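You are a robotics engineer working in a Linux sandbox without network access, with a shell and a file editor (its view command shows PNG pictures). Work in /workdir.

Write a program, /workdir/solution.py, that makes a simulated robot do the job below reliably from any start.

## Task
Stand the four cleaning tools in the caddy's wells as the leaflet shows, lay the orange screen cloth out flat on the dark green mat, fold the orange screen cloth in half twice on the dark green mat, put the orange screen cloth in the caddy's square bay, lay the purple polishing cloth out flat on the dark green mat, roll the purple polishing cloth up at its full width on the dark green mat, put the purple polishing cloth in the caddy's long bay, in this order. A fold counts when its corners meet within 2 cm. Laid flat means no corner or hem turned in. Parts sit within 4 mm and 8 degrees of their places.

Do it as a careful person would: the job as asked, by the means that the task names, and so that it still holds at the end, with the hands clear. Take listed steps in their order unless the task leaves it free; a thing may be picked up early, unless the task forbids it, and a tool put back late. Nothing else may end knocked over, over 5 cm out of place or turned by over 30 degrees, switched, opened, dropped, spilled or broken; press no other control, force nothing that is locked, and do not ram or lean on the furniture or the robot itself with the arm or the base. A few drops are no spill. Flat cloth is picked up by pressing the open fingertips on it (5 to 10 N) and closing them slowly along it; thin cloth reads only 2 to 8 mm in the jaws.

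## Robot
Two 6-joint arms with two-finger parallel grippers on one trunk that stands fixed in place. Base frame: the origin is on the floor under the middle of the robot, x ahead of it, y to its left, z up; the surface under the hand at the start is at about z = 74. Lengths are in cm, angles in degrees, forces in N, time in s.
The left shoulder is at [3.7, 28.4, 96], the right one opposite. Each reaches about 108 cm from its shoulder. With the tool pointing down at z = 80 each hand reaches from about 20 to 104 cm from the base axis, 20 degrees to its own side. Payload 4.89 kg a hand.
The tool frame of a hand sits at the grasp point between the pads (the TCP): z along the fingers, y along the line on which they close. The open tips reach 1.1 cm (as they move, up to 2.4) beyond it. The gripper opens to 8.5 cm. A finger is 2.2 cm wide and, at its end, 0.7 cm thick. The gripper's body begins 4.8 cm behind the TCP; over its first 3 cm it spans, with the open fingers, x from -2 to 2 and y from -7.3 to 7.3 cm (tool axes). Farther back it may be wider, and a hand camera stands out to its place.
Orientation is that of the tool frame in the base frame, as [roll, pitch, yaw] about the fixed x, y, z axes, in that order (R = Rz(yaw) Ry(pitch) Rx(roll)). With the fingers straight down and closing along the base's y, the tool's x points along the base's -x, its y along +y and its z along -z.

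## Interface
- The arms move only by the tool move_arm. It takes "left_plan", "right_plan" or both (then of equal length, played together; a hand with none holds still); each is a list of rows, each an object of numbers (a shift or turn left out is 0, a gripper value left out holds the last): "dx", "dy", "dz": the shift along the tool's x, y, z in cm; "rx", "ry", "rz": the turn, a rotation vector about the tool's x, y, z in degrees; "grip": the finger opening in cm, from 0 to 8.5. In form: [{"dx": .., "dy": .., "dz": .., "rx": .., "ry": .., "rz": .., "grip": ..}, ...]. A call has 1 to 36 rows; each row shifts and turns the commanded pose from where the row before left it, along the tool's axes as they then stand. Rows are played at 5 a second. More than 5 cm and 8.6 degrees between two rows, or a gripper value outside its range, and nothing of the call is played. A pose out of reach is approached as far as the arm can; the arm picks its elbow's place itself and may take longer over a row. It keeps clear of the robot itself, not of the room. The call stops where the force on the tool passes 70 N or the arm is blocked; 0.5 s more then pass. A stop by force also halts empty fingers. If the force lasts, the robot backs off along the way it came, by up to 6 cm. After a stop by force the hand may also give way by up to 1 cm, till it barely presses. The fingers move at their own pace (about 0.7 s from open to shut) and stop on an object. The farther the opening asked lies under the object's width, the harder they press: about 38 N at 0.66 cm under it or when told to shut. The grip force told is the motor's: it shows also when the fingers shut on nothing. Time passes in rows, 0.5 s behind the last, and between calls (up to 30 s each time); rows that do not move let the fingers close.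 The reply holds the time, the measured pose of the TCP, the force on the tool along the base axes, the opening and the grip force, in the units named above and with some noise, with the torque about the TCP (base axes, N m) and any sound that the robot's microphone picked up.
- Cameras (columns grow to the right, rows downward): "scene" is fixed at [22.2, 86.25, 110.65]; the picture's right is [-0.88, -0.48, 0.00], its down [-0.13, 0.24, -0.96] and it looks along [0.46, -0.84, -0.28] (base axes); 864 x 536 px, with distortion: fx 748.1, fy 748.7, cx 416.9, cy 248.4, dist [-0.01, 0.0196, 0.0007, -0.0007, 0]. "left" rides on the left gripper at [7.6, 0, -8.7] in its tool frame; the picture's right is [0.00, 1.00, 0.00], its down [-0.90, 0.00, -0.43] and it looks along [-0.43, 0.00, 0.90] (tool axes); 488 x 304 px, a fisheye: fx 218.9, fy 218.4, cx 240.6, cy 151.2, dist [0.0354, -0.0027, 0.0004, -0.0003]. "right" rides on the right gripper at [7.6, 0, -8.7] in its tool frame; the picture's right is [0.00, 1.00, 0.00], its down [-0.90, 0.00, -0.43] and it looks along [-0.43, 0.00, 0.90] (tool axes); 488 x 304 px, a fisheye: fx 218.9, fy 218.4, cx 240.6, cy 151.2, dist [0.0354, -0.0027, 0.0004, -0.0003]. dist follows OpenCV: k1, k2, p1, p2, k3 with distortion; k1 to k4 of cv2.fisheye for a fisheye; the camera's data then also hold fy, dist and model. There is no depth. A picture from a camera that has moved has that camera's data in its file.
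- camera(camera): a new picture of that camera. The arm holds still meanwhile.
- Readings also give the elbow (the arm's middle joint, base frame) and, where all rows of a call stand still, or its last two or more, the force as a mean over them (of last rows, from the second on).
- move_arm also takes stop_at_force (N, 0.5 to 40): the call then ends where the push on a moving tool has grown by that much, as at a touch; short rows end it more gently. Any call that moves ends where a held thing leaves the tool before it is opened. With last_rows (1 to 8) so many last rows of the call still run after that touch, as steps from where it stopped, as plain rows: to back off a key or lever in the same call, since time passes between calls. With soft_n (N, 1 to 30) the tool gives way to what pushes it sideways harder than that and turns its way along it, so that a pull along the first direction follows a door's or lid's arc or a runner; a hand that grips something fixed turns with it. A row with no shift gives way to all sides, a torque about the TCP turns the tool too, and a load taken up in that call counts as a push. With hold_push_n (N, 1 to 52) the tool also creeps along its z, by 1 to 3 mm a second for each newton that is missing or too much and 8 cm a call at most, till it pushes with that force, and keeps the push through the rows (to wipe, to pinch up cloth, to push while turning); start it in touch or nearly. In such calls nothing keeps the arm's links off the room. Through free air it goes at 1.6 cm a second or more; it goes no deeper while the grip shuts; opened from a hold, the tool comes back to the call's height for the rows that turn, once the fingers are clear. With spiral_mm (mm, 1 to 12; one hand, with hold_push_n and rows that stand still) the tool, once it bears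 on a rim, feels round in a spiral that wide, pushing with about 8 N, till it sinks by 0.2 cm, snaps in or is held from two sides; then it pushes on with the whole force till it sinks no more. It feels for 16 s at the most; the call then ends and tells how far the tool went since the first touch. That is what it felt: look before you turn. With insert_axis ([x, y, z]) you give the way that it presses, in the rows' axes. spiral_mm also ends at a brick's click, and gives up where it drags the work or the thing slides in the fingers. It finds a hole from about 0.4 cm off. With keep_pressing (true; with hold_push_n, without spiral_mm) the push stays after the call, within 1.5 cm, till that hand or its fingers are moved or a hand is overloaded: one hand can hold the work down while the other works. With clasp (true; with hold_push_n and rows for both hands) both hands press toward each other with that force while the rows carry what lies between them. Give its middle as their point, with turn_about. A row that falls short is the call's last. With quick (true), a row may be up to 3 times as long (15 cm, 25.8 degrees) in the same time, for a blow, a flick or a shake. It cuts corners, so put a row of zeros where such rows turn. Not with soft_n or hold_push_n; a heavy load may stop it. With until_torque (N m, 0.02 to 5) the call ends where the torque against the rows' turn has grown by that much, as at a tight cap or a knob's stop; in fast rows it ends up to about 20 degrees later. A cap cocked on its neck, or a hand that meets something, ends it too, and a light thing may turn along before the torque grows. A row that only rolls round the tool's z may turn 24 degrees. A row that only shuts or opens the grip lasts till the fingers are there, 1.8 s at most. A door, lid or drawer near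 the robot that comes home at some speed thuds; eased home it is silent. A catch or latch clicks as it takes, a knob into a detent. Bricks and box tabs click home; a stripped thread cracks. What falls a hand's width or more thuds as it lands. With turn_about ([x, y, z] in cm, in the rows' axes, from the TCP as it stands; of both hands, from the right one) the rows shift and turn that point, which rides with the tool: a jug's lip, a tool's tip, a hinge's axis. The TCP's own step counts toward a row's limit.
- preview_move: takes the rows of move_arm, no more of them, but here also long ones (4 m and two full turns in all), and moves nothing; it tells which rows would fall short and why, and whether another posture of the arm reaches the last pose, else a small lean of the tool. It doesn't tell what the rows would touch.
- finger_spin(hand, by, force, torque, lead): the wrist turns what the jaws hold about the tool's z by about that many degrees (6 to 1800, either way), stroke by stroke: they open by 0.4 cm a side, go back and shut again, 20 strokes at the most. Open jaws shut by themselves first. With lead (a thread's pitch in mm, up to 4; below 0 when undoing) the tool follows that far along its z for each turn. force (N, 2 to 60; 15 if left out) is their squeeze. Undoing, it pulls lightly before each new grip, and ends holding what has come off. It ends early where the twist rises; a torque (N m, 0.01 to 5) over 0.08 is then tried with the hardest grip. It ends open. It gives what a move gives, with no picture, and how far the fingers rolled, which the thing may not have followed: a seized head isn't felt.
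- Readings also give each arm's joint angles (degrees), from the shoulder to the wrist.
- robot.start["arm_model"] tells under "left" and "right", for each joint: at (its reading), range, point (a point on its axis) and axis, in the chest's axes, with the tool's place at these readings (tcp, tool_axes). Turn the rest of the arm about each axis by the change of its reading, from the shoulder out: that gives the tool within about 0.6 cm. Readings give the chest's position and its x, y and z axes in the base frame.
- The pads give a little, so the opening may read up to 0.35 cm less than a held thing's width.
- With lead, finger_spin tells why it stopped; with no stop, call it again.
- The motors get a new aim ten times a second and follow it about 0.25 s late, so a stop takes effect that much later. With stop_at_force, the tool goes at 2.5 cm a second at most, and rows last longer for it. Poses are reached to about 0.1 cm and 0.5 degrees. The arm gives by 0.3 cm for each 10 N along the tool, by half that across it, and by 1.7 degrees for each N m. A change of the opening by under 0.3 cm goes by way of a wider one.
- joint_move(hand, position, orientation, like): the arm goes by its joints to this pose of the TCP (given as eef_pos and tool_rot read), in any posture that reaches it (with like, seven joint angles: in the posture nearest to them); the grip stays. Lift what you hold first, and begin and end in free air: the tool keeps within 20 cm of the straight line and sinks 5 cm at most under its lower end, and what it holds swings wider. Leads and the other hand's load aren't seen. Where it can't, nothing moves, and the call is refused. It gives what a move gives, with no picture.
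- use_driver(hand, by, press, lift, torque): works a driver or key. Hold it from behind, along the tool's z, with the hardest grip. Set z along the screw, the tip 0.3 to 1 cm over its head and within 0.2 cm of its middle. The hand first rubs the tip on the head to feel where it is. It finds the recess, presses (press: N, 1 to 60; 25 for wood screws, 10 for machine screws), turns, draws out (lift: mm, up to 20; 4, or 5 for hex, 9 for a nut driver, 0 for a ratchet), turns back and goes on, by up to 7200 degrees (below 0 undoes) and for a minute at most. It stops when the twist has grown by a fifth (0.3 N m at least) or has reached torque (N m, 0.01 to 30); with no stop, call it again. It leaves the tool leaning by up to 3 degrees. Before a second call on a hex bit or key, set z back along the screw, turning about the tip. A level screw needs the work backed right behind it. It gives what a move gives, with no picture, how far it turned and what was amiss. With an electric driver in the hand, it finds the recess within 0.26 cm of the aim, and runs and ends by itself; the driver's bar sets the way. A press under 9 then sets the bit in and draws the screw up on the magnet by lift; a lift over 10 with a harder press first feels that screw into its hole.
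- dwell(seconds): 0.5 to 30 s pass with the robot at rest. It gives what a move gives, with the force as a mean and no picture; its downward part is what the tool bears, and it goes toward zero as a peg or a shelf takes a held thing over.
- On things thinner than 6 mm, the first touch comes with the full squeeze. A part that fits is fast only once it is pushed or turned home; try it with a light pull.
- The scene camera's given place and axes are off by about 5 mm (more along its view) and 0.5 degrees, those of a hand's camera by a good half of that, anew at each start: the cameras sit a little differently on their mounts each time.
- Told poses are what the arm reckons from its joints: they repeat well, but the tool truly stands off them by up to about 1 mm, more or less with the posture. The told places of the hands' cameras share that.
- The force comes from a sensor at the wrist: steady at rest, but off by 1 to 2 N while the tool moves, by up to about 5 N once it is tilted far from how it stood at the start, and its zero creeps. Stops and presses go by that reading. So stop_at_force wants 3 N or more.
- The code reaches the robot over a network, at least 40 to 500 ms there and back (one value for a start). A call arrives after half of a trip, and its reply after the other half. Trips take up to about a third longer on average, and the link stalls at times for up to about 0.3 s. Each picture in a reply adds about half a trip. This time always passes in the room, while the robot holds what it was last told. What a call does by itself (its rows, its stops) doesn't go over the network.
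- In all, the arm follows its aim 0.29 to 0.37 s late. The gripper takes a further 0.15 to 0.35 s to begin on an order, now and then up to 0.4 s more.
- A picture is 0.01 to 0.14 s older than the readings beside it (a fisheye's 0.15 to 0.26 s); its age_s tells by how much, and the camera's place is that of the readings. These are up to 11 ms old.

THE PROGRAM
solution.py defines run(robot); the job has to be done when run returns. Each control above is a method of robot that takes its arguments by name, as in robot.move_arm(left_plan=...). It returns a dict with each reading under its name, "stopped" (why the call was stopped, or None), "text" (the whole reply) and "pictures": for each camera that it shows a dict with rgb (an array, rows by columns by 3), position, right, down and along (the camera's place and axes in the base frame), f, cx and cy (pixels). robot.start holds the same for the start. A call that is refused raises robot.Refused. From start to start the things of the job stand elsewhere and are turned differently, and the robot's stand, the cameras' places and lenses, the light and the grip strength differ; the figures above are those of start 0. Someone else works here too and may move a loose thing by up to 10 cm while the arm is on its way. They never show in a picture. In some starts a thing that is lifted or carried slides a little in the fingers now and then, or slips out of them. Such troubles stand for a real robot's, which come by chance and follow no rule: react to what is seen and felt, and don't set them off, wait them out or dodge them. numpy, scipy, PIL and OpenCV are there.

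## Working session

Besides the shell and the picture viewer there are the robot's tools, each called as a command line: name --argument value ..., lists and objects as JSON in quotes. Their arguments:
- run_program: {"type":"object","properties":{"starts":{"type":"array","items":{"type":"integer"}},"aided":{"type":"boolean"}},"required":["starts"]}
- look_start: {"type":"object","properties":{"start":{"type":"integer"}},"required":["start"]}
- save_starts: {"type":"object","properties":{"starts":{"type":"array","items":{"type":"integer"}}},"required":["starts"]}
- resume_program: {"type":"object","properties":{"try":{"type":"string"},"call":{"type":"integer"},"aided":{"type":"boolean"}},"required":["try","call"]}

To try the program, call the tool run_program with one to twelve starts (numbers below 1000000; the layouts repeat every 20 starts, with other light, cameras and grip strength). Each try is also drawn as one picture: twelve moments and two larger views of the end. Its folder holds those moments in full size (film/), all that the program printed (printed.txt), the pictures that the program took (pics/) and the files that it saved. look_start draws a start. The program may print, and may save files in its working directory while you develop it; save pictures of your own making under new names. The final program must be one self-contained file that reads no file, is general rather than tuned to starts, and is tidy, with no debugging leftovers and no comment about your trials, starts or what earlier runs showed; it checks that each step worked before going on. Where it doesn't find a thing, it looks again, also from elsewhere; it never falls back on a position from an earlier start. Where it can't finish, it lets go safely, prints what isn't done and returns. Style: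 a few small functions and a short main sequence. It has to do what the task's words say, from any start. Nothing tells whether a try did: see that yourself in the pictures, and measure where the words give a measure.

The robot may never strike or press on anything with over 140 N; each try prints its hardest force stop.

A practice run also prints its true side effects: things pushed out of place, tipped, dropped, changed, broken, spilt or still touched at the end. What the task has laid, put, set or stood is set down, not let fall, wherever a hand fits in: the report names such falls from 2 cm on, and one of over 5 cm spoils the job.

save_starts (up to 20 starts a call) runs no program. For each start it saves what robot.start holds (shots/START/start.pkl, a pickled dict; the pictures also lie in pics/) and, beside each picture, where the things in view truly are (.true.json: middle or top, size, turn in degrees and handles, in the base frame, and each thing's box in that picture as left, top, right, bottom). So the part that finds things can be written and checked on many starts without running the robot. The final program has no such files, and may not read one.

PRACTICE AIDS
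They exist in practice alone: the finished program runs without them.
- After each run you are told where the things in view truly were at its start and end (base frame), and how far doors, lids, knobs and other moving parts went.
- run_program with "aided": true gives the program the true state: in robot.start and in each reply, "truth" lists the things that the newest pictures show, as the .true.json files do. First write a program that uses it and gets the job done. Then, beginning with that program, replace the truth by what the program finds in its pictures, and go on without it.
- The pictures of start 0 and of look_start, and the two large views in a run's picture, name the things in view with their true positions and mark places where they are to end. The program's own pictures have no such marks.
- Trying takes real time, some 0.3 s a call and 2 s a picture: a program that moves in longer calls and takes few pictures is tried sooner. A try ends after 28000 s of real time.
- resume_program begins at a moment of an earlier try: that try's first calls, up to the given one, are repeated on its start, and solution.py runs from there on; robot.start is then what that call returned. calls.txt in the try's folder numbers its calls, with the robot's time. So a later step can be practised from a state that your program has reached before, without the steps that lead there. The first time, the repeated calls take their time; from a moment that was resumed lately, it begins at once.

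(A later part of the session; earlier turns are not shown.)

```bash
cd /workdir && ls && ls runs | tail -20 && wc -l src/*.py && cat src/10_core.py src/20_view.py
```

```text
b.sh
big.py
dev.py
ex.py
fake.py
hang.py
pics
pin.py
runs
seq.py
seq2.py
shots
sm.py
solution.py
src
st.py
start0
t1.py
t2.py
tr.py
two.sh
v
var.py
020_start8
021_start0
022_start8
023_start0
024_start8
025_start0
026_start8
027_start0
028_start0
028_start1
028_start10
028_start11
028_start2
028_start3
028_start4
028_start5
028_start6
028_start7
028_start8
028_start9
  156 src/10_core.py
  179 src/20_view.py
  214 src/30_caddy.py
  287 src/40_tools.py
   97 src/50_cloth.py
  310 src/60_flat.py
  190 src/70_fold.py
   33 src/base0.py
   63 src/dbg.py
   31 src/main_f.py
   19 src/main_p.py
   44 src/main_t.py
    2 src/state.py
 1625 total
"""Packs the cleaning caddy: four tools in their wells, one cloth folded, one rolled.

Lengths are in cm and angles in degrees, in the robot's base frame unless said otherwise.
"""
from collections import namedtuple

import cv2
import numpy as np
from scipy import ndimage
from scipy.optimize import least_squares
from scipy.spatial.transform import Rotation

HANDS = ("left", "right")
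SIDE = {"left": 1, "right": -1}
BASE = {"left": (6.0, 42.0), "right": (6.0, -42.0)}      # where each arm's first axis stands
TABLE = 74.0
TRAVEL = TABLE + 22          # a height of the TCP that clears all that stands on the table
OPEN = 8.5
UP = np.array([0.0, 0.0, 1.0])


class Failed(Exception):
    """A step could not be done."""


# ---------------------------------------------------------------- geometry

def unit(v):
    return np.asarray(v, float) / (np.linalg.norm(v) + 1e-9)


def dist(a, b):
    return np.linalg.norm(np.subtract(a, b), axis=-1)


def heading(angle):
    return np.array([np.cos(np.radians(angle)), np.sin(np.radians(angle))])


def bearing(v):
    return np.degrees(np.arctan2(v[1], v[0]))


def wrap(angle, period=360):
    return (angle + period / 2) % period - period / 2


def turned(xy, angle):
    c, s = heading(angle)
    return np.asarray(xy, float) @ np.array([[c, s], [-s, c]])


def at(xy, z):
    """Points of the plane, lifted to the height z."""
    xy = np.asarray(xy, float)[..., :2]
    return np.concatenate([xy, np.broadcast_to(z, xy.shape[:-1])[..., None]], -1)


# ---------------------------------------------------------------- arms

DOWN = Rotation.from_euler("y", 180, degrees=True)
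Pose = namedtuple("Pose", "pos rot grip", defaults=(None, None, None))


def leaning(towards, angle):
    """The turn that tips what is upright towards a level direction."""
    return Rotation.from_rotvec(np.cross(UP, at(unit(towards), 0)) * angle, degrees=True)


def facing(yaw=0.0, lean=0.0):
    """Fingers down and camera looking along yaw, the wrist leaning that way by lean."""
    return leaning(heading(yaw), lean) * Rotation.from_euler("z", yaw, degrees=True) * DOWN


def lean_and_yaw(rot):
    q = (rot * DOWN.inv()).as_quat()
    yaw = wrap(2 * np.degrees(np.arctan2(q[2], q[3])))
    return np.append((rot * facing(yaw).inv()).as_rotvec(degrees=True), yaw)


class Rig:
    """The robot, moved by poses in the base frame."""

    def __init__(self, robot):
        self.robot, self.state, self.settled = robot, robot.start, False
        self.mount = {hand: np.zeros(6) for hand in HANDS}
        self.asked = {hand: self.width(hand) if self.state[hand + "_grip_force"] < 5 else 0.0 for hand in HANDS}

    def pos(self, hand):
        return np.array(self.state[hand + "_eef_pos"], float)

    def rot(self, hand):
        return Rotation.from_euler("xyz", self.state[hand + "_tool_rot"], degrees=True)

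    def width(self, hand):
        return self.state[hand + "_grip_width"]

    def force(self, hand):
        return np.array(self.state.get(hand + "_mean force", self.state[hand + "_contact_force"]), float)

    def settle(self):
        if not self.settled:
            self.state, self.settled = self.robot.dwell(seconds=0.5), True

    def look(self, hand):
        self.settle()
        picture = self.robot.camera(camera=hand)["pictures"][hand]
        return View(picture, self.mount[hand], Pose(self.pos(hand), self.rot(hand), self.width(hand)))

    def rows(self, paths, speed):
        """Rows that take the hands through their poses in step; a wrist never turns round the back."""
        now = {h: (self.pos(h), lean_and_yaw(self.rot(h)), self.asked[h]) for h in paths}
        rows = {h: [] for h in paths}
        for poses in zip(*paths.values()):
            goal = {h: (now[h][0] if p.pos is None else np.asarray(p.pos, float),
                        now[h][1] if p.rot is None else lean_and_yaw(p.rot),
                        now[h][2] if p.grip is None else p.grip) for h, p in zip(paths, poses)}
            count = int(max(max(dist(now[h][0], goal[h][0]) * 5 / speed,
                                (dist(now[h][1][:3], goal[h][1][:3]) + abs(now[h][1][3] - goal[h][1][3])) / 8.5)
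                            for h in paths)) + 1
            for h in paths:
                places, angles, grips = (np.linspace(a, b, count + 1) for a, b in zip(now[h], goal[h]))
                rots = [Rotation.from_rotvec(a[:3], degrees=True) * facing(a[3]) for a in angles]
                for i in range(count):
                    back = rots[i].inv()
                    step = [*back.apply(places[i + 1] - places[i]), *(back * rots[i + 1]).as_rotvec(degrees=True),
                            np.clip(grips[i + 1], 0, OPEN)]
                    rows[h].append(dict(zip(("dx", "dy", "dz", "rx", "ry", "rz", "grip"), map(float, step))))
            now = goal
        return rows

    def play(self, rows, **options):
        """Plays rows for the named hands. Tells why it stopped, if it did."""
        for first in range(0, len(next(iter(rows.values()))), 36):
            part = {h: r[first:first + 36] for h, r in rows.items()}
            self.state = self.robot.move_arm(**{h + "_plan": r for h, r in part.items()}, **options)
            self.settled = False
            self.asked.update({h: row["grip"] for h in part for row in part[h] if "grip" in row})
            if self.state["stopped"]:
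                break
        return self.state["stopped"]

    def move(self, paths, speed=24.0, **options):
        """Takes each named hand through its pose or list of poses."""
        return self.play(self.rows({h: [p] if isinstance(p, Pose) else p for h, p in paths.items()}, speed), **options)

    def grip(self, hands, opening, rows, **options):
        """Brings the fingers of one hand, or of several, to an opening over so many rows."""
        hands = [hands] if hands in HANDS else hands
        return self.play({h: [{"grip": float(g)} for g in np.linspace(min(self.width(h), OPEN), opening, rows + 1)[1:]]
                          for h in hands}, **options)

    def still(self, hand, rows, **options):
        return self.play({hand: [{}] * rows}, **options)


# ---------------------------------------------------------------- pictures

WOOD = np.array([200.0, 178.0, 122.0])      # pictures are balanced so that the table has this colour


def tip_reach(opening):
    """How far the fingertips reach beyond the TCP."""
    return np.interp(opening, [0, 2, 4, 6, 8.5], [2.4, 2.35, 2.15, 1.8, 1.1])


def sample(image, pixels):
    """The image's values at sub-pixel places; zero outside it."""
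    pixels = np.asarray(pixels, np.float32)
    flat = pixels.reshape(-1, 2)
    padded = np.resize(flat, (len(flat) // 1024 + 1, 1024, 2))
    values = cv2.remap(image.astype(np.float32), padded, None, cv2.INTER_LINEAR)
    return values.reshape(-1, *image.shape[2:])[:len(flat)].reshape(pixels.shape[:-1] + image.shape[2:])


def grown(mask, radius):
    """The mask widened by so many pixels, or narrowed if that is negative."""
    disc = cv2.getStructuringElement(cv2.MORPH_ELLIPSE, (2 * int(abs(radius)) + 1,) * 2)
    return (cv2.dilate if radius > 0 else cv2.erode)(mask.astype(np.uint8), disc) > 0


def largest(mask):
    labels, count = ndimage.label(mask)
    return labels == 1 + np.argmax(np.bincount(labels.ravel())[1:]) if count else mask


class View:
    """A picture of a hand's camera; mount is the camera's shift and turn from its told place."""

    def __init__(self, picture, mount, hand_pose):
        self.picture, self.hand_pose = picture, hand_pose
        self.centre = np.array([picture["cx"], picture["cy"]])
        self.focal = np.array([picture["f"], picture["fy"]])
        self.remount(mount)
        self.free = self.unhidden()
        self.balance(np.ones(3))
        wood = self.colour(45, 13, 0.2, 0.6, 0.3)
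        if wood.sum() > 1500:
            self.balance(WOOD / np.median(self.rgb[wood], 0))

    def remount(self, mount):
        axes = np.array([self.picture[k] for k in ("right", "down", "along")], float)
        self.eye = np.array(self.picture["position"], float) + mount[:3] @ axes
        self.axes = Rotation.from_rotvec(mount[3:], degrees=True).as_matrix() @ axes

    def balance(self, gains):
        self.rgb = (self.picture["rgb"] * gains).astype(np.float32)
        hsv = cv2.cvtColor(cv2.GaussianBlur(self.rgb, (0, 0), 0.6) / 255, cv2.COLOR_RGB2HSV)
        self.hue, self.sat, self.val = cv2.split(hsv)

    def colour(self, hue, spread, min_sat, max_sat=1.0, min_val=0.06, max_val=9.0):
        return (self.free & (abs(wrap(self.hue - hue)) <= spread) & (self.sat >= min_sat) & (self.sat <= max_sat)
                & (self.val >= min_val) & (self.val <= max_val))

    def unhidden(self):
        """Where the picture shows the room, not the gripper or the lens's rim."""
        pos, rot, opening = self.hand_pose
        gap, tip = opening / 2 - 0.1, tip_reach(opening) + 0.1
        hidden = np.zeros(self.picture["rgb"].shape[:2], np.uint8)
        finger = [(1.25, gap, tip), (1.25, gap + 1.5, tip), (1.25, gap, tip - 4), (1.25, gap + 1.9, tip - 4)]
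        links = [(1.7, gap, tip - 3.8), (1.7, gap + 3.3, tip - 4.2), (2.1, 0.6, -7), (2.1, gap + 3.6, -8)]
        body = [(3.2, 0, -5.7), (3.2, 4, -5.7), (1, 0, -5.7), (1, 4, -5.7), (4, 0, -9), (4, 4, -9)]
        for part in (finger, links, body):
            for side in (1, -1):
                corners = np.vstack([np.multiply(part, (1, side, 1)), np.multiply(part, (-1, side, 1))])
                outline = cv2.convexHull(self.pixels(pos + rot.apply(corners)).astype(np.int32))
                cv2.fillConvexPoly(hidden, outline, 1)
        rows, columns = np.indices(hidden.shape)
        return (hidden == 0) & (np.hypot(columns - self.centre[0], rows - self.centre[1]) < 1.12 * self.focal[0])

    def bent(self, angle):
        return angle * np.polyval([*self.picture["dist"][3::-1], 1.0], angle * angle)

    def pixels(self, points):
        q = (np.asarray(points, float) - self.eye) @ self.axes.T
        off = np.hypot(q[..., 0], q[..., 1]) + 1e-9
        return self.centre + self.focal * q[..., :2] * (self.bent(np.arctan2(off, q[..., 2])) / off)[..., None]

    def rays(self, pixels):
        q = (np.asarray(pixels, float) - self.centre) / self.focal
        off = np.linalg.norm(q, axis=-1) + 1e-9
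        angles = np.linspace(0, 1.6, 400)
        angle = np.interp(off, self.bent(angles), angles)
        return at(q * (np.sin(angle) / off)[..., None], np.cos(angle)) @ self.axes

    def on_plane(self, pixels, z=TABLE):
        rays = self.rays(pixels)
        return self.eye[:2] + rays[..., :2] * ((z - self.eye[2]) / np.minimum(rays[..., 2], -0.05))[..., None]

    def patch(self, mask, z=TABLE):
        """The places, at the height z, of a mask's pixels."""
        return self.on_plane(np.argwhere(mask)[:, ::-1], z)

    def across(self, points, normals, reach):
        """Lines of pixels, four to a pixel, through level edges and along their normals."""
        middle = self.pixels(points)
        along = self.pixels(points + at(turned(normals, 90), 0) * 0.1) - middle
        out = turned(along, 90) / np.linalg.norm(along, axis=-1, keepdims=True)
        out *= np.sign(np.sum(out * (self.pixels(points + at(normals, 0) * 0.1) - middle), -1, keepdims=True))
        return middle[:, None] + out[:, None] * np.linspace(-reach, reach, 8 * reach + 1)[:, None]


# ---------------------------------------------------------------- the mat and the cameras' mounts

Frame = namedtuple("Frame", "centre yaw")


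def placed(frame, xy):
    return frame.centre + turned(xy, frame.yaw)


def within(frame, xy):
    return turned(np.asarray(xy)[..., :2] - frame.centre, -frame.yaw)


def green(view):
    return view.colour(145, 40, 0.17, 0.7, 0.08, 0.6)


def wooden(view):
    return view.colour(43, 10, 0.25, 0.6, 0.3)


def outline(size, step):
    """Points round a rectangle, with their outward normals."""
    points, normals = [], []
    for normal in np.array([(1, 0), (0, 1), (-1, 0), (0, -1)]):
        half = abs(normal[::-1] @ size) / 2 - 0.6
        for s in np.arange(-half, half, step):
            points.append(normal * size / 2 + normal[::-1] * s)
            normals.append(normal)
    return np.array(points), np.array(normals, float)


def spot_mat(view):
    """The mat's rough frame and size, or None if this view doesn't show all of it."""
    points = view.patch(largest(grown(grown(green(view), -2), 2)))
    if len(points) < 3000:
        return None
    centre, size, yaw = cv2.minAreaRect(points.astype(np.float32))
    size = np.array(size if abs(wrap(yaw, 180)) < 45 else size[::-1])
    return (Frame(np.array(centre), wrap(yaw, 90)), size) if 35 < size.min() and size.max() < 42 else None


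def mat_edge(view, mat, size):
    """Pixels on the border between mat and table."""
    points, normals = outline(size, 0.5)
    lines = view.across(at(placed(mat, points), TABLE), turned(normals, mat.yaw), 12)
    red = sample(view.rgb[..., 0], lines)
    dark, light = red[:, :12].mean(1, keepdims=True), red[:, -12:].mean(1, keepdims=True)
    share = np.clip(((light - red) / (light - dark + 1e-3) - 0.3) / 0.4, 0, 1).mean(1, keepdims=True)
    is_mat, is_wood = sample(green(view), lines), sample(wooden(view), lines)
    clean = (is_mat[:, :12].mean(1) > 0.8) & (is_wood[:, -12:].mean(1) > 0.8) & ((is_mat + is_wood).mean(1) > 0.8)
    return (lines[:, 0] + share * (lines[:, -1] - lines[:, 0]))[clean]


def calibrate(views, mat, size):
    """The mounts with which the mat's edges agree in the views of both hands, and the mat's frame and size."""
    shots = [(k, view, mat_edge(view, mat, size + 0.8)) for k, hand in enumerate(HANDS) for view in views[hand]]

    def misses(p):
        mounts, glare, frame, extent = p[:12].reshape(2, 6), p[12:14], Frame(p[14:16], p[16]), p[17:]
        result = [0.2 * p[:14]]
        for k, view, edge in shots:
            view.remount(mounts[k])
            points = at(view.on_plane(edge), TABLE)
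            pixel = dist(points, view.eye) / view.focal[0]
            result.append((abs(within(frame, points)) - extent / 2).max(1) + glare[k] * pixel)
        return np.concatenate(result)

    fit = least_squares(misses, [0] * 14 + [*mat.centre, mat.yaw, *size], loss="soft_l1", f_scale=0.05).x
    misses(fit)
    return dict(zip(HANDS, fit[:12].reshape(2, 6))), Frame(fit[14:16], fit[16]), fit[17:]
```

```bash
cd /workdir && cat src/30_caddy.py src/40_tools.py
```

```text
# ---------------------------------------------------------------- finding the caddy and the tools

CADDY_SIZE = np.array([25.9, 30.7])         # over the middles of its rims
RIM, WELL_RIM, FLOOR = TABLE + 2.7, TABLE + 3.4, TABLE + 0.4
DIVIDERS = [((4.55, -14.5), (4.55, 14.5)), ((-12.2, 2.55), (3.8, 2.55))]
Bay = namedtuple("Bay", "middle size")
SQUARE_BAY, LONG_BAY = Bay((-4.2, -6.4), (17.2, 17.6)), Bay((8.75, 0.0), (8.1, 30.4))

# A tool's parts are turned shapes: a colour and (height, radius) pairs. It is held at the height hold.
Tool = namedtuple("Tool", "name colour parts hold width well")
TOOLS = [                                   # in the leaflet's order, with the wells that it shows
    Tool("swab tube", (218, 18, 0.3, 1.0, 0.2),
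         [("white", [(0, 1.25), (7, 1.25)]), ("own", [(7, 1.32), (8.3, 1.32), (8.5, 1.15)])],
         7.3, 2.65, (-6.2, 5.4)),
    Tool("screen cleaner bottle", (179, 17, 0.35, 1.0, 0.18),
         [("own", [(0, 1.55), (0.4, 1.75), (3.6, 1.75)]), ("white", [(3.6, 1.77), (7.8, 1.77)]),
          ("own", [(7.8, 1.75), (8.3, 1.7), (9.2, 1.05), (9.5, 1.0)]), ("white", [(9.5, 1.1), (12.4, 1.1)])],
         8.3, 3.5, (-10.0, 12.4)),
    Tool("keyboard brush", (47, 6, 0.6, 1.0, 0.25),
         [("own", [(0, 0.8), (0.3, 0.87), (7.2, 0.87)]), ("metal", [(7.2, 0.87), (8.7, 0.87)]),
          ("dark", [(8.7, 0.9), (11.4, 1.18), (12.1, 0.8)])],
         10.8, 2.3, (2.0, 5.4)),
    Tool("air blower", (10, 7, 0.6, 1.0, 0.15),
         [("own", [(0, 1.5), (0.7, 1.9), (2, 2.2), (3.5, 2.28), (5, 2.15), (6.3, 1.85), (7.4, 1.35), (8, 0.8)]),
          ("dark", [(8, 0.62), (12.6, 0.3)])],
         8.2, 3.9, (-2.0, 11.8)),
]
Stance = namedtuple("Stance", "foot axis")


def climb(score, start, steps, rounds=6):
    """The arguments near start for which score is highest, and that score."""
    best, steps = np.array(start, float), np.array(steps, float)
    top = score(best)
    for _ in range(rounds):
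        for _ in range(8):
            before = top
            for step in np.vstack([np.diag(steps), -np.diag(steps)]):
                value = score(best + step)
                if value > top:
                    best, top = best + step, value
            if top == before:
                break
        steps /= 2
    return best, top


def grid(centre, half, step):
    marks = np.arange(-half, half + step / 2, step)
    return np.asarray(centre)[:2] + np.stack(np.meshgrid(marks, marks, indexing="ij"), -1)


def rim_marks():
    points, normals = outline(CADDY_SIZE, 0.7)
    inner = [np.linspace(a, b, int(dist(a, b) / 0.4)) for a, b in DIVIDERS]
    across = [np.tile(turned(unit(line[-1] - line[0]), 90), (len(line), 1)) for line in inner]
    return np.vstack([points, *inner]), np.vstack([normals, *across])


def fit_rims(view, caddy):
    """The caddy's frame fitted to the bright lines of its rims, and the share of them that was found."""
    points, normals = rim_marks()
    for reach in (12, 8, 6):
        lines = view.across(at(placed(caddy, points), RIM), turned(normals, caddy.yaw), reach)
        ridge = -ndimage.gaussian_filter1d(sample(view.rgb[..., 2], lines), 4.5, 1, order=2)[:, 12:-12]
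        seen = sample(view.free, lines).min(1) > 0.9
        good = seen & (ridge.max(1) > 0.1)
        if good.sum() < 40:
            return caddy, 0.0
        found = view.on_plane(lines[np.arange(len(lines)), ridge.argmax(1) + 12][good], RIM)
        fit = least_squares(lambda p: np.sum((within(Frame(p[:2], p[2]), found) - points[good]) * normals[good], 1),
                            [*caddy.centre, caddy.yaw], loss="cauchy", f_scale=reach ** 2 / 500)
        caddy = Frame(fit.x[:2], wrap(fit.x[2]))
    return caddy, np.sum(abs(fit.fun) < 0.13) / seen.sum()


def spot_caddy(view, near):
    """The caddy's frame, if the view shows it within some 20 cm of a place."""
    places = grid(near, 45, 0.5)
    greyness = view.colour(0, 180, 0, 0.2, 0.12, 0.8) * 1.0 - wooden(view)
    greyness = sample(greyness, view.pixels(at(places, RIM - 0.5)))
    guesses = []
    for yaw in range(0, 180, 3):
        beyond = (abs(turned(grid((0, 0), 23, 0.5), -yaw)) - CADDY_SIZE / 2).max(-1)
        pattern = np.select([beyond < 0.2, beyond < 2.5], [1.0, -1.5]).astype(np.float32)
        _, score, _, (column, row) = cv2.minMaxLoc(cv2.matchTemplate(greyness, pattern, cv2.TM_CCORR))
        guesses.append((score, Frame(places[row + 46, column + 46], yaw)))
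    guess = max(guesses, key=lambda g: g[0])[1]
    caddy, share = max((fit_rims(view, Frame(guess.centre, guess.yaw + turn)) for turn in (0, 180)), key=lambda f: f[1])
    return caddy if share > 0.6 else None


def rings(profile, stance):
    side = unit(np.cross(stance.axis, [0.36, 0.48, 0.8]))
    ring = heading(np.arange(0, 360, 15)).T @ [side, np.cross(stance.axis, side)]
    return np.vstack([stance.foot + height * stance.axis + radius * ring for height, radius in profile])


def length(tool):
    return tool.parts[-1][1][-1][0]


class Likeness:
    """Tells how well a tool in a given stance explains the colours round one place in some views."""

    def __init__(self, tool, views, place):
        self.tool, self.crops = tool, []
        for view in views:
            middle, half = view.pixels(place), int(11 * view.focal[0] / max(dist(place, view.eye), 16))
            zoom = 70 / half
            pixels = middle + grid((0, 0), 70, 1)[..., ::-1] / zoom
            kinds = {"own": view.colour(*tool.colour), "white": view.colour(0, 180, 0, 0.25, 0.5),
                     "dark": view.colour(0, 180, 0, 0.35, 0, 0.4), "metal": view.free, "free": view.free}
            self.crops.append((view, middle, zoom, {kind: sample(mask, pixels) for kind, mask in kinds.items()}))

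    def __call__(self, stance):
        shared, either, plain, plain_area = 0.0, 1.0, 0.0, 1.0
        for view, middle, zoom, masks in self.crops:
            eye_height = (view.eye - stance.foot) @ stance.axis
            own = np.zeros(masks["own"].shape, np.uint8)
            for kind, profile in sorted(self.tool.parts, key=lambda part: -abs(part[1][0][0] - eye_height)):
                corners = (view.pixels(rings(profile, stance)) - middle) * zoom + 70
                hull = cv2.convexHull((corners * 16).astype(np.int32))
                cv2.fillConvexPoly(own, hull, int(kind == "own"), shift=4)
                if kind != "own":
                    part = cv2.fillConvexPoly(np.zeros_like(own), hull, 1, shift=4) > 0
                    plain, plain_area = plain + masks[kind][part].sum(), plain_area + masks["free"][part].sum()
            both = masks["own"][own > 0].sum()
            shared, either = shared + both, either + masks["free"][own > 0].sum() + masks["own"].sum() - both
        return 0.9 * shared / either + 0.1 * plain / plain_area


def standing(xy, z=TABLE):
    return Stance(at(xy, z), UP)


def girth(tool):
    return max(radius for _, radius in tool.parts[0][1])


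def lying(tool, xy, direction):
    """The stance of a tool on its side, with the middle of its coloured part over xy."""
    axis = at(heading(direction), 0)
    return Stance(at(xy, TABLE + girth(tool)) - axis * colour_height(tool), axis)


def colour_height(tool):
    return np.mean([[p[0][0], p[-1][0]] for kind, p in tool.parts if kind == "own"][-1])


def blobs(view, tool):
    """The middles of the largest patches of a tool's colour."""
    _, _, stats, middles = cv2.connectedComponentsWithStats(view.colour(*tool.colour).astype(np.uint8))
    return [middles[k] for k in np.argsort(-stats[:, 4])[1:4] if stats[k, 4] >= 12]


def spot_standing(tool, views):
    """The likeliest stance of a tool upright on the table, and how well it fits."""
    guesses = [view.on_plane(blob, TABLE + colour_height(tool)) for view in views for blob in blobs(view, tool)]
    tests = [(Likeness(tool, views, at(xy, TABLE + 6)), xy) for xy in guesses]
    if not tests:
        return None, 0.0
    likeness, xy = max(tests, key=lambda test: test[0](standing(test[1])))
    xy, score = climb(lambda p: likeness(standing(p)), xy, [0.5, 0.5], 5)
    return standing(xy), score


def spot_lying(tool, views):
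    """The likeliest stance of a tool on its side, and how well it fits."""
    fits = [(None, 0.0)]
    for xy in [view.on_plane(blob, TABLE + girth(tool)) for view in views for blob in blobs(view, tool)]:
        likeness = Likeness(tool, views, at(xy, TABLE + 1))
        direction = max(range(0, 360, 20), key=lambda d: likeness(lying(tool, xy, d)))
        if likeness(lying(tool, xy, direction)) > 0.2:
            best, score = climb(lambda p: likeness(lying(tool, p[:2], p[2])), [*xy, direction], [0.4, 0.4, 8], 4)
            fits.append((lying(tool, best[:2], best[2]), score))
    return max(fits, key=lambda fit: fit[1])


def spot_tool(tool, views):
    """A tool's stance, upright or fallen, or None."""
    stance, score = spot_standing(tool, views)
    if score < 0.7:
        stance, score = max((stance, score + 0.05), spot_lying(tool, views), key=lambda fit: fit[1])
    return stance if score > 0.4 else None


def above(tool, height):
    """The tool without what lies under a height."""
    kind, profile = tool.parts[0]
    cut = [(height, np.interp(height, *zip(*profile)))] + [ring for ring in profile if ring[0] > height]
    return tool._replace(parts=[(kind, cut), *tool.parts[1:]])


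def crispness(tool, views, stance):
    """How sharply the colours change across the outline of the tool's two upper parts."""
    total = 0.0
    for view in views:
        for _, profile in tool.parts[-2:]:
            hull = cv2.convexHull(view.pixels(rings(profile, stance)).astype(np.float32))[:, 0]
            sides = np.roll(hull, -1, 0) - hull
            lengths = np.linalg.norm(sides, axis=1) + 1e-6
            points = hull + np.linspace(0.1, 0.9, 5)[:, None, None] * sides
            out = turned(sides, 90) / lengths[:, None]
            change = dist(sample(view.rgb, points + out), sample(view.rgb, points - out))
            total += np.sum(np.sqrt(change + 10) * sample(view.free, points) * lengths) / lengths.sum()
    return total


def sharpened(tool, views, stance):
    xy, _ = climb(lambda p: crispness(tool, views, standing(p, stance.foot[2])), stance.foot[:2], [0.06, 0.06], 3)
    return standing(xy, stance.foot[2])


# ---------------------------------------------------------------- looking round

def spare_reach(hand, pos, rot):
    """How much farther the arm could stretch at this pose; negative if it doesn't get there."""
    axes = rot.as_matrix()
    wrist = pos - 24.2 * axes[:, 2] - at(BASE[hand], 96)
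    azimuth = bearing(wrist) + SIDE[hand] * np.degrees(np.arcsin(12.3 / max(np.hypot(*wrist[:2]), 13)))
    across = at(heading(azimuth + 90), 0)
    link = unit(np.cross(axes[:, 2], across))
    if link @ axes[:, 0] > 0.97:            # the last joint is at its end
        return -10.0
    return 81.0 - np.linalg.norm(wrist - across * (wrist @ across) - 10 * link)


def reachable(hand, pos, rot):
    """The pose, drawn towards the arm's base as far as it takes to reach it."""
    pos = np.array(pos, float)
    for _ in range(40):
        if spare_reach(hand, pos, rot) > 1:
            break
        pos[:2] -= unit(pos[:2] - BASE[hand])
    return Pose(pos, rot)


def travel(rig, goals, height=TRAVEL):
    """Takes hands up, across and down to their poses."""
    paths = {}
    for hand, goal in goals.items():
        start = rig.pos(hand)
        paths[hand] = [Pose(at(start, max(start[2], height))),
                       Pose(at(goal.pos, max(goal.pos[2], height)), goal.rot, goal.grip), Pose(goal.pos)]
    return rig.move(paths)


def resting(hand, mat):
    return Pose(at(mat.centre + [-8, 42 * SIDE[hand]], TABLE + 30), facing(), OPEN)


def look_from(rig, hand, xy, height, yaw=0.0, lean=10.0):
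    travel(rig, {hand: reachable(hand, at(xy, TABLE + height), facing(yaw, lean))._replace(grip=OPEN)})
    return rig.look(hand)


def survey(rig):
    """Finds the mat and trues the hand cameras on its edges. Gives its frame and the views taken."""
    rough = None
    for fallback in ((62, 0), (50, -12), (75, 12), (50, 12), (75, -12)):
        seen = np.vstack([view.patch(largest(green(view))) for view in map(rig.look, HANDS)])
        middle = np.percentile(seen, [2, 98], axis=0).mean(0) if len(seen) > 2000 else np.array(fallback, float)
        travel(rig, {"left": resting("left", Frame(middle, 0)),
                     "right": Pose(at(middle - [0, 8], TABLE + 38), facing(0, 10), OPEN)})
        views = {hand: [rig.look(hand)] for hand in HANDS}
        rough = spot_mat(views["right"][0])
        if rough:
            break
    if not rough:
        raise Failed("the mat was not found")
    for x, y, height, yaw, lean in ((-9, 19, 22, -25, 0), (12, 20, 23, 35, 15), (0, 28, 26, -75, 5)):
        travel(rig, {h: reachable(h, at(rough[0].centre + [x, y * SIDE[h]], TABLE + height), facing(yaw * SIDE[h], lean))
                     for h in HANDS})
        for hand in HANDS:
            views[hand].append(rig.look(hand))
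    rig.mount, mat, _ = calibrate(views, *rough)
    return mat, views["right"] + views["left"]


def find_caddy(rig, near):
    """The caddy's frame, from a view of the right hand straight over it."""
    for shift in ((0, 0), (0, 0), (-12, 0), (12, 0), (0, -15), (0, 15)):
        caddy = spot_caddy(look_from(rig, "right", np.add(near, shift), 26), np.add(near, shift))
        if caddy and dist(caddy.centre, np.add(near, shift)) > 8:
            caddy = spot_caddy(look_from(rig, "right", caddy.centre, 26), caddy.centre)
        if caddy:
            return caddy
    raise Failed("the caddy was not found")


# ---------------------------------------------------------------- standing the tools in their wells

CARRY = 14.3                 # a carried tool's foot is this high over the table, above the other tools


def hand_balls(opening):
    """Balls (x, y, z, radius in the tool frame) that enclose the fingers, the gripper and its camera."""
    half, tip = opening / 2, tip_reach(opening)
    fingers = [(0, half + 0.6, tip - 1.2, 1.2), (0, half + 0.8, tip - 3, 1.4), (0, half + 1.8, -2.8, 1.9),
               (0, half / 2 + 3.4, -6.5, 2.1)]
    return np.array(fingers + [(x, -y, z, r) for x, y, z, r in fingers]
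                    + [(0, 0, -11, 4.3), (0, 0, -16, 4.5), (0, 0, -22, 5.5), (8.3, 0, -10.2, 2.8)])


def tool_balls(tool, stance):
    return np.array([(*(stance.foot + height * stance.axis), radius) for _, profile in tool.parts
                     for height, radius in [*profile, np.mean(profile, 0)]])


def clearance(pose, obstacles):
    """The gap between the hand at a pose and the nearest of some balls."""
    balls = hand_balls(pose.grip)
    middles = pose.pos + pose.rot.apply(balls[:, :3])
    return np.min(dist(middles[:, None], obstacles[:, :3]) - balls[:, 3:] - obstacles[:, 3], initial=9.0)


def best_turn(hand, point, rot, opening, obstacles):
    """The roomiest way to hold the hand, turned about the vertical, at a point and above it; and its merit."""
    def merit(turn):
        pose = Pose(point, Rotation.from_euler("z", turn, degrees=True) * rot, opening)
        room = min(clearance(pose._replace(pos=point + UP * rise), obstacles) for rise in (0, 3))
        reach = min(spare_reach(hand, point + UP * rise, pose.rot) for rise in (0, CARRY))
        yaw = abs(lean_and_yaw(pose.rot)[3])
        return min(room, 2.0) + 2 * min(reach, 0) - yaw / 200 - 9 * (yaw > 150), pose
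    return max(map(merit, range(0, 360, 10)), key=lambda option: option[0])


def plan_grasp(tool, stance, well, obstacles):
    """The right hand's pose to take a standing tool: upright if reach allows, else leaning."""
    options = []
    for lean in (0, -12, -24, -36, -45):
        merit, pose = best_turn("right", stance.foot + UP * tool.hold, facing(0, lean), tool.width + 2.4, obstacles)
        onward, _ = best_turn("right", at(well, FLOOR + tool.hold), pose.rot, tool.width + 1.2, obstacles)
        options.append((min(merit, onward) + lean / 30, pose))
    return max(options, key=lambda option: option[0])[1]


def holding(held, rot, foot):
    """The hand's pose that brings the foot of the held tool to a point."""
    return Pose(foot - rot.apply(held.foot), rot)


def let_go(rig, hand, opening):
    rig.grip(hand, opening, rows=3)
    rig.move({hand: reachable(hand, at(rig.pos(hand), max(rig.pos(hand)[2], TABLE + 17)), rig.rot(hand))})


def lift_tool(rig, tool, stance, grasp):
    """Comes down on a tool, grips and lifts it. Gives its stance in the tool frame, or None."""
    over = grasp.pos + UP * (length(tool) + 2.8 - tool.hold if stance.axis[2] else 5)
    travel(rig, {"right": grasp._replace(pos=over)}, TABLE + 16.5)
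    rig.move({"right": grasp}, stop_at_force=5)
    if dist(rig.pos("right"), grasp.pos) < 0.8:
        rig.grip("right", min(tool.width, 2 * girth(tool)) - 1.2, rows=4)
        back = rig.rot("right").inv()
        held = Stance(back.apply(stance.foot - rig.pos("right")) * [1, 0, 1], back.apply(stance.axis))
        say(rig, 'width', rig.width("right"))  #DEV
        if abs(rig.width("right") - tool.width) < 0.9:
            high = reachable("right", grasp.pos + UP * CARRY, grasp.rot)
            if not rig.move({"right": [Pose(grasp.pos + UP), high]}, speed=15):
                return held
    let_go(rig, "right", grasp.grip)
    return None


def after_sliding(rig, view, tool, held):
    """The held tool's stance in the tool frame as the hand's camera shows it, or None if it is gone."""
    pos, rot = rig.pos("right"), rig.rot("right")
    likeness = Likeness(tool, [view], pos)
    score, slide = max((likeness(Stance(pos + rot.apply(held.foot - s * held.axis), rot.apply(held.axis))), s)
                       for s in np.arange(-1, 6, 0.2))
    say(rig, 'slide', float(slide), float(score)) if abs(slide) > 0.5 or score < 0.55 else 0  #DEV
    if score < 0.25:
        return None
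    return held._replace(foot=held.foot - slide * held.axis) if slide > 0.7 else held


def take_tool(rig, tool, stance, well, obstacles):
    """Looks closely at a standing tool from two places and takes it, unless it has moved."""
    grasp = plan_grasp(tool, stance, well, obstacles)
    sideways = grasp.rot.apply([0, 1, 0])
    over = at(grasp.pos, TABLE + 16.5)
    aside = over + at(turned(sideways[:2], -90), 0) * 5 + sideways * np.copysign(7, sideways @ (rig.pos("right") - over))
    views = []
    for place in (aside, over):
        travel(rig, {"right": reachable("right", place, grasp.rot)._replace(grip=OPEN)}, TABLE + 16.5)
        views.append(rig.look("right"))
    (seen, score), (last, _) = spot_standing(tool, views), spot_standing(tool, views[1:])
    if score < 0.35 or not last or max(dist(seen.foot, stance.foot), 3 * dist(seen.foot, last.foot)) > 2:
        say(rig, 'moved?', float(score), seen and seen.foot, last and last.foot)  #DEV
        return None
    stance = sharpened(tool, views, seen)
    say(rig, tool.name, float(score), terr(rig, tool.name, stance.foot))  #DEV
    return lift_tool(rig, tool, stance, grasp._replace(pos=stance.foot + UP * tool.hold))


def insert_tool(rig, tool, held, caddy, obstacles):
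    """Carries the held tool to its well and lowers it in. Gives the caddy's frame as last seen."""
    for _ in range(4):
        seat = at(placed(caddy, tool.well), FLOOR + tool.hold)
        rot = best_turn("right", seat, rig.rot("right"), tool.width + 1.2, obstacles)[1].rot
        rot = Rotation.align_vectors([UP], [rot.apply(held.axis)])[0] * rot
        held = after_sliding(rig, rig.look("right"), tool, held)
        if not held or travel(rig, {"right": reachable("right", *holding(held, rot, at(caddy.centre, TABLE + CARRY))[:2])},
                              TABLE + CARRY - rot.apply(held.foot)[2]):
            break
        view = rig.look("right")
        caddy, held = spot_caddy(view, caddy.centre) or caddy, after_sliding(rig, view, tool, held)
        well = placed(caddy, tool.well)
        if not held or rig.move({"right": [holding(held, rot, at(well, z)) for z in (TABLE + CARRY, WELL_RIM + 3)]}):
            break
        again, share = fit_rims(rig.look("right"), caddy)
        say(rig, 'over well', placed(again, tool.well) - well, float(share), terr(rig, tool.name, well))  #DEV
        if share > 0.4 and dist(placed(again, tool.well), well) < 0.4:
            mouth, bottom = (holding(held, rot, at(well, z)) for z in (WELL_RIM + 0.5, FLOOR - 0.5))
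            rig.move({"right": [mouth, bottom]}, speed=2.2, stop_at_force=4)
            say(rig, 'down', rig.pos("right") - bottom.pos)  #DEV
            if rig.pos("right")[2] > bottom.pos[2] + 0.85 and rig.width("right") > tool.width - 0.9:
                rig.still("right", 3, hold_push_n=8, spiral_mm=4, insert_axis=rot.inv().apply(-UP).tolist())
                say(rig, 'spiral', rig.pos("right") - bottom.pos)  #DEV
            break
    else:
        set_tool_down(rig, tool, held, rig.rot("right"), standing(placed(caddy, SQUARE_BAY.middle), FLOOR))
    let_go(rig, "right", tool.width + 1.2)
    return caddy


def seated(rig, tool, caddy):
    """Looks whether a tool stands on the floor of its well. Gives that and the caddy's frame."""
    for yaw in (0, 60, -60):
        view = look_from(rig, "right", placed(caddy, tool.well) - heading(yaw) * 3, 19, yaw, 0)
        caddy = spot_caddy(view, caddy.centre) or caddy
        well = placed(caddy, tool.well)
        likeness = Likeness(above(tool, WELL_RIM - FLOOR), [view], at(well, FLOOR + 7))
        score, rise = max((likeness(standing(well, FLOOR + z)), z) for z in (0, 1.5, 3))
        say(rig, 'seated', float(score), rise, terr(rig, tool.name, well))  #DEV
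        if score > 0.3 and rise == 0:
            return True, caddy
    return False, caddy


def set_tool_down(rig, tool, held, rot, stance):
    pose = holding(held, rot, stance.foot)
    if not travel(rig, {"right": Pose(pose.pos + UP * 3, rot)}):
        rig.move({"right": Pose(pose.pos - UP, rot)}, speed=2, stop_at_force=4)
    let_go(rig, "right", 2 * girth(tool) + 2.5)


def raise_fallen(rig, tool, stance, mat, obstacles):
    """Stands a fallen tool up on a free spot; if it lies badly for that, lays it down better first."""
    spots = grid(mat.centre - [4, 4], 10, 2).reshape(-1, 2)
    spot = max(spots, key=lambda p: min(dist(p, obstacles[:, :2]).min(), 17) - dist(p, (6, -42)) / 20)
    direction, opening = bearing(stance.axis), 2 * girth(tool) + 2.6
    grasp = Pose(at(stance.foot + stance.axis * (5 if girth(tool) > 2 else 6.5), TABLE + 2.7), facing(direction, 45), opening)
    easy = min(spare_reach("right", grasp.pos + UP * rise, grasp.rot) for rise in (0, CARRY)) > 0
    if easy and abs(direction) < 150 and clearance(grasp, obstacles) > 0.5:
        rot, goal = best_turn("right", at(spot, TABLE + 7), facing(0, -45), opening, obstacles)[1].rot, standing(spot)
    else:
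        grasp = Pose(at(stance.foot + stance.axis * 4.5, TABLE + 2.6), facing(wrap(direction, 180)), opening)
        rot, goal = facing(wrap(direction, 180) - direction - 115), lying(tool, spot, -115)
    say(rig, 'fallen', tool.name, stance.foot, float(direction), goal.axis, terr(rig, tool.name, stance.foot + stance.axis * length(tool) / 2))  #DEV
    held = lift_tool(rig, tool, stance, grasp)
    if held:
        set_tool_down(rig, tool, held, rot, goal)


def find_tool(rig, tool, mat, near):
    """A tool's stance, from pairs of views: round where it was, then over the rest of the table."""
    for place in (near, *(mat.centre + shift for shift in ((0, -22), (0, -50), (0, 5), (18, -8)))):
        stance = None
        for _ in range(2):
            stance = spot_tool(tool, [look_from(rig, "right", place[:2] + [2, side], 22) for side in (-7, 7)])
            if not stance or dist(stance.foot[:2], place[:2]) < 13:
                break
            place = stance.foot
        if stance:
            return stance
    raise Failed(f"the {tool.name} was not found")


def stand_tools(rig, mat, caddy, views):
    """Stands each tool in its well, in the leaflet's order. Gives the caddy's frame."""
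    stances = {tool.name: spot_tool(tool, views) or find_tool(rig, tool, mat, mat.centre) for tool in TOOLS}
    for tool in TOOLS:
        for _ in range(8):
            stance = stances[tool.name]
            obstacles = np.vstack([tool_balls(t, stances[t.name]) for t in TOOLS if t is not tool])
            if stance.axis[2] == 0:
                raise_fallen(rig, tool, stance, mat, obstacles)
            elif held := take_tool(rig, tool, stance, placed(caddy, tool.well), obstacles):
                done, caddy = seated(rig, tool, insert_tool(rig, tool, held, caddy, obstacles))
                if done:
                    stances[tool.name] = standing(placed(caddy, tool.well), FLOOR)
                    break
            stances[tool.name] = find_tool(rig, tool, mat, rig.pos("right"))
        else:
            raise Failed(f"the {tool.name} does not stand in its well")
    return caddy
```

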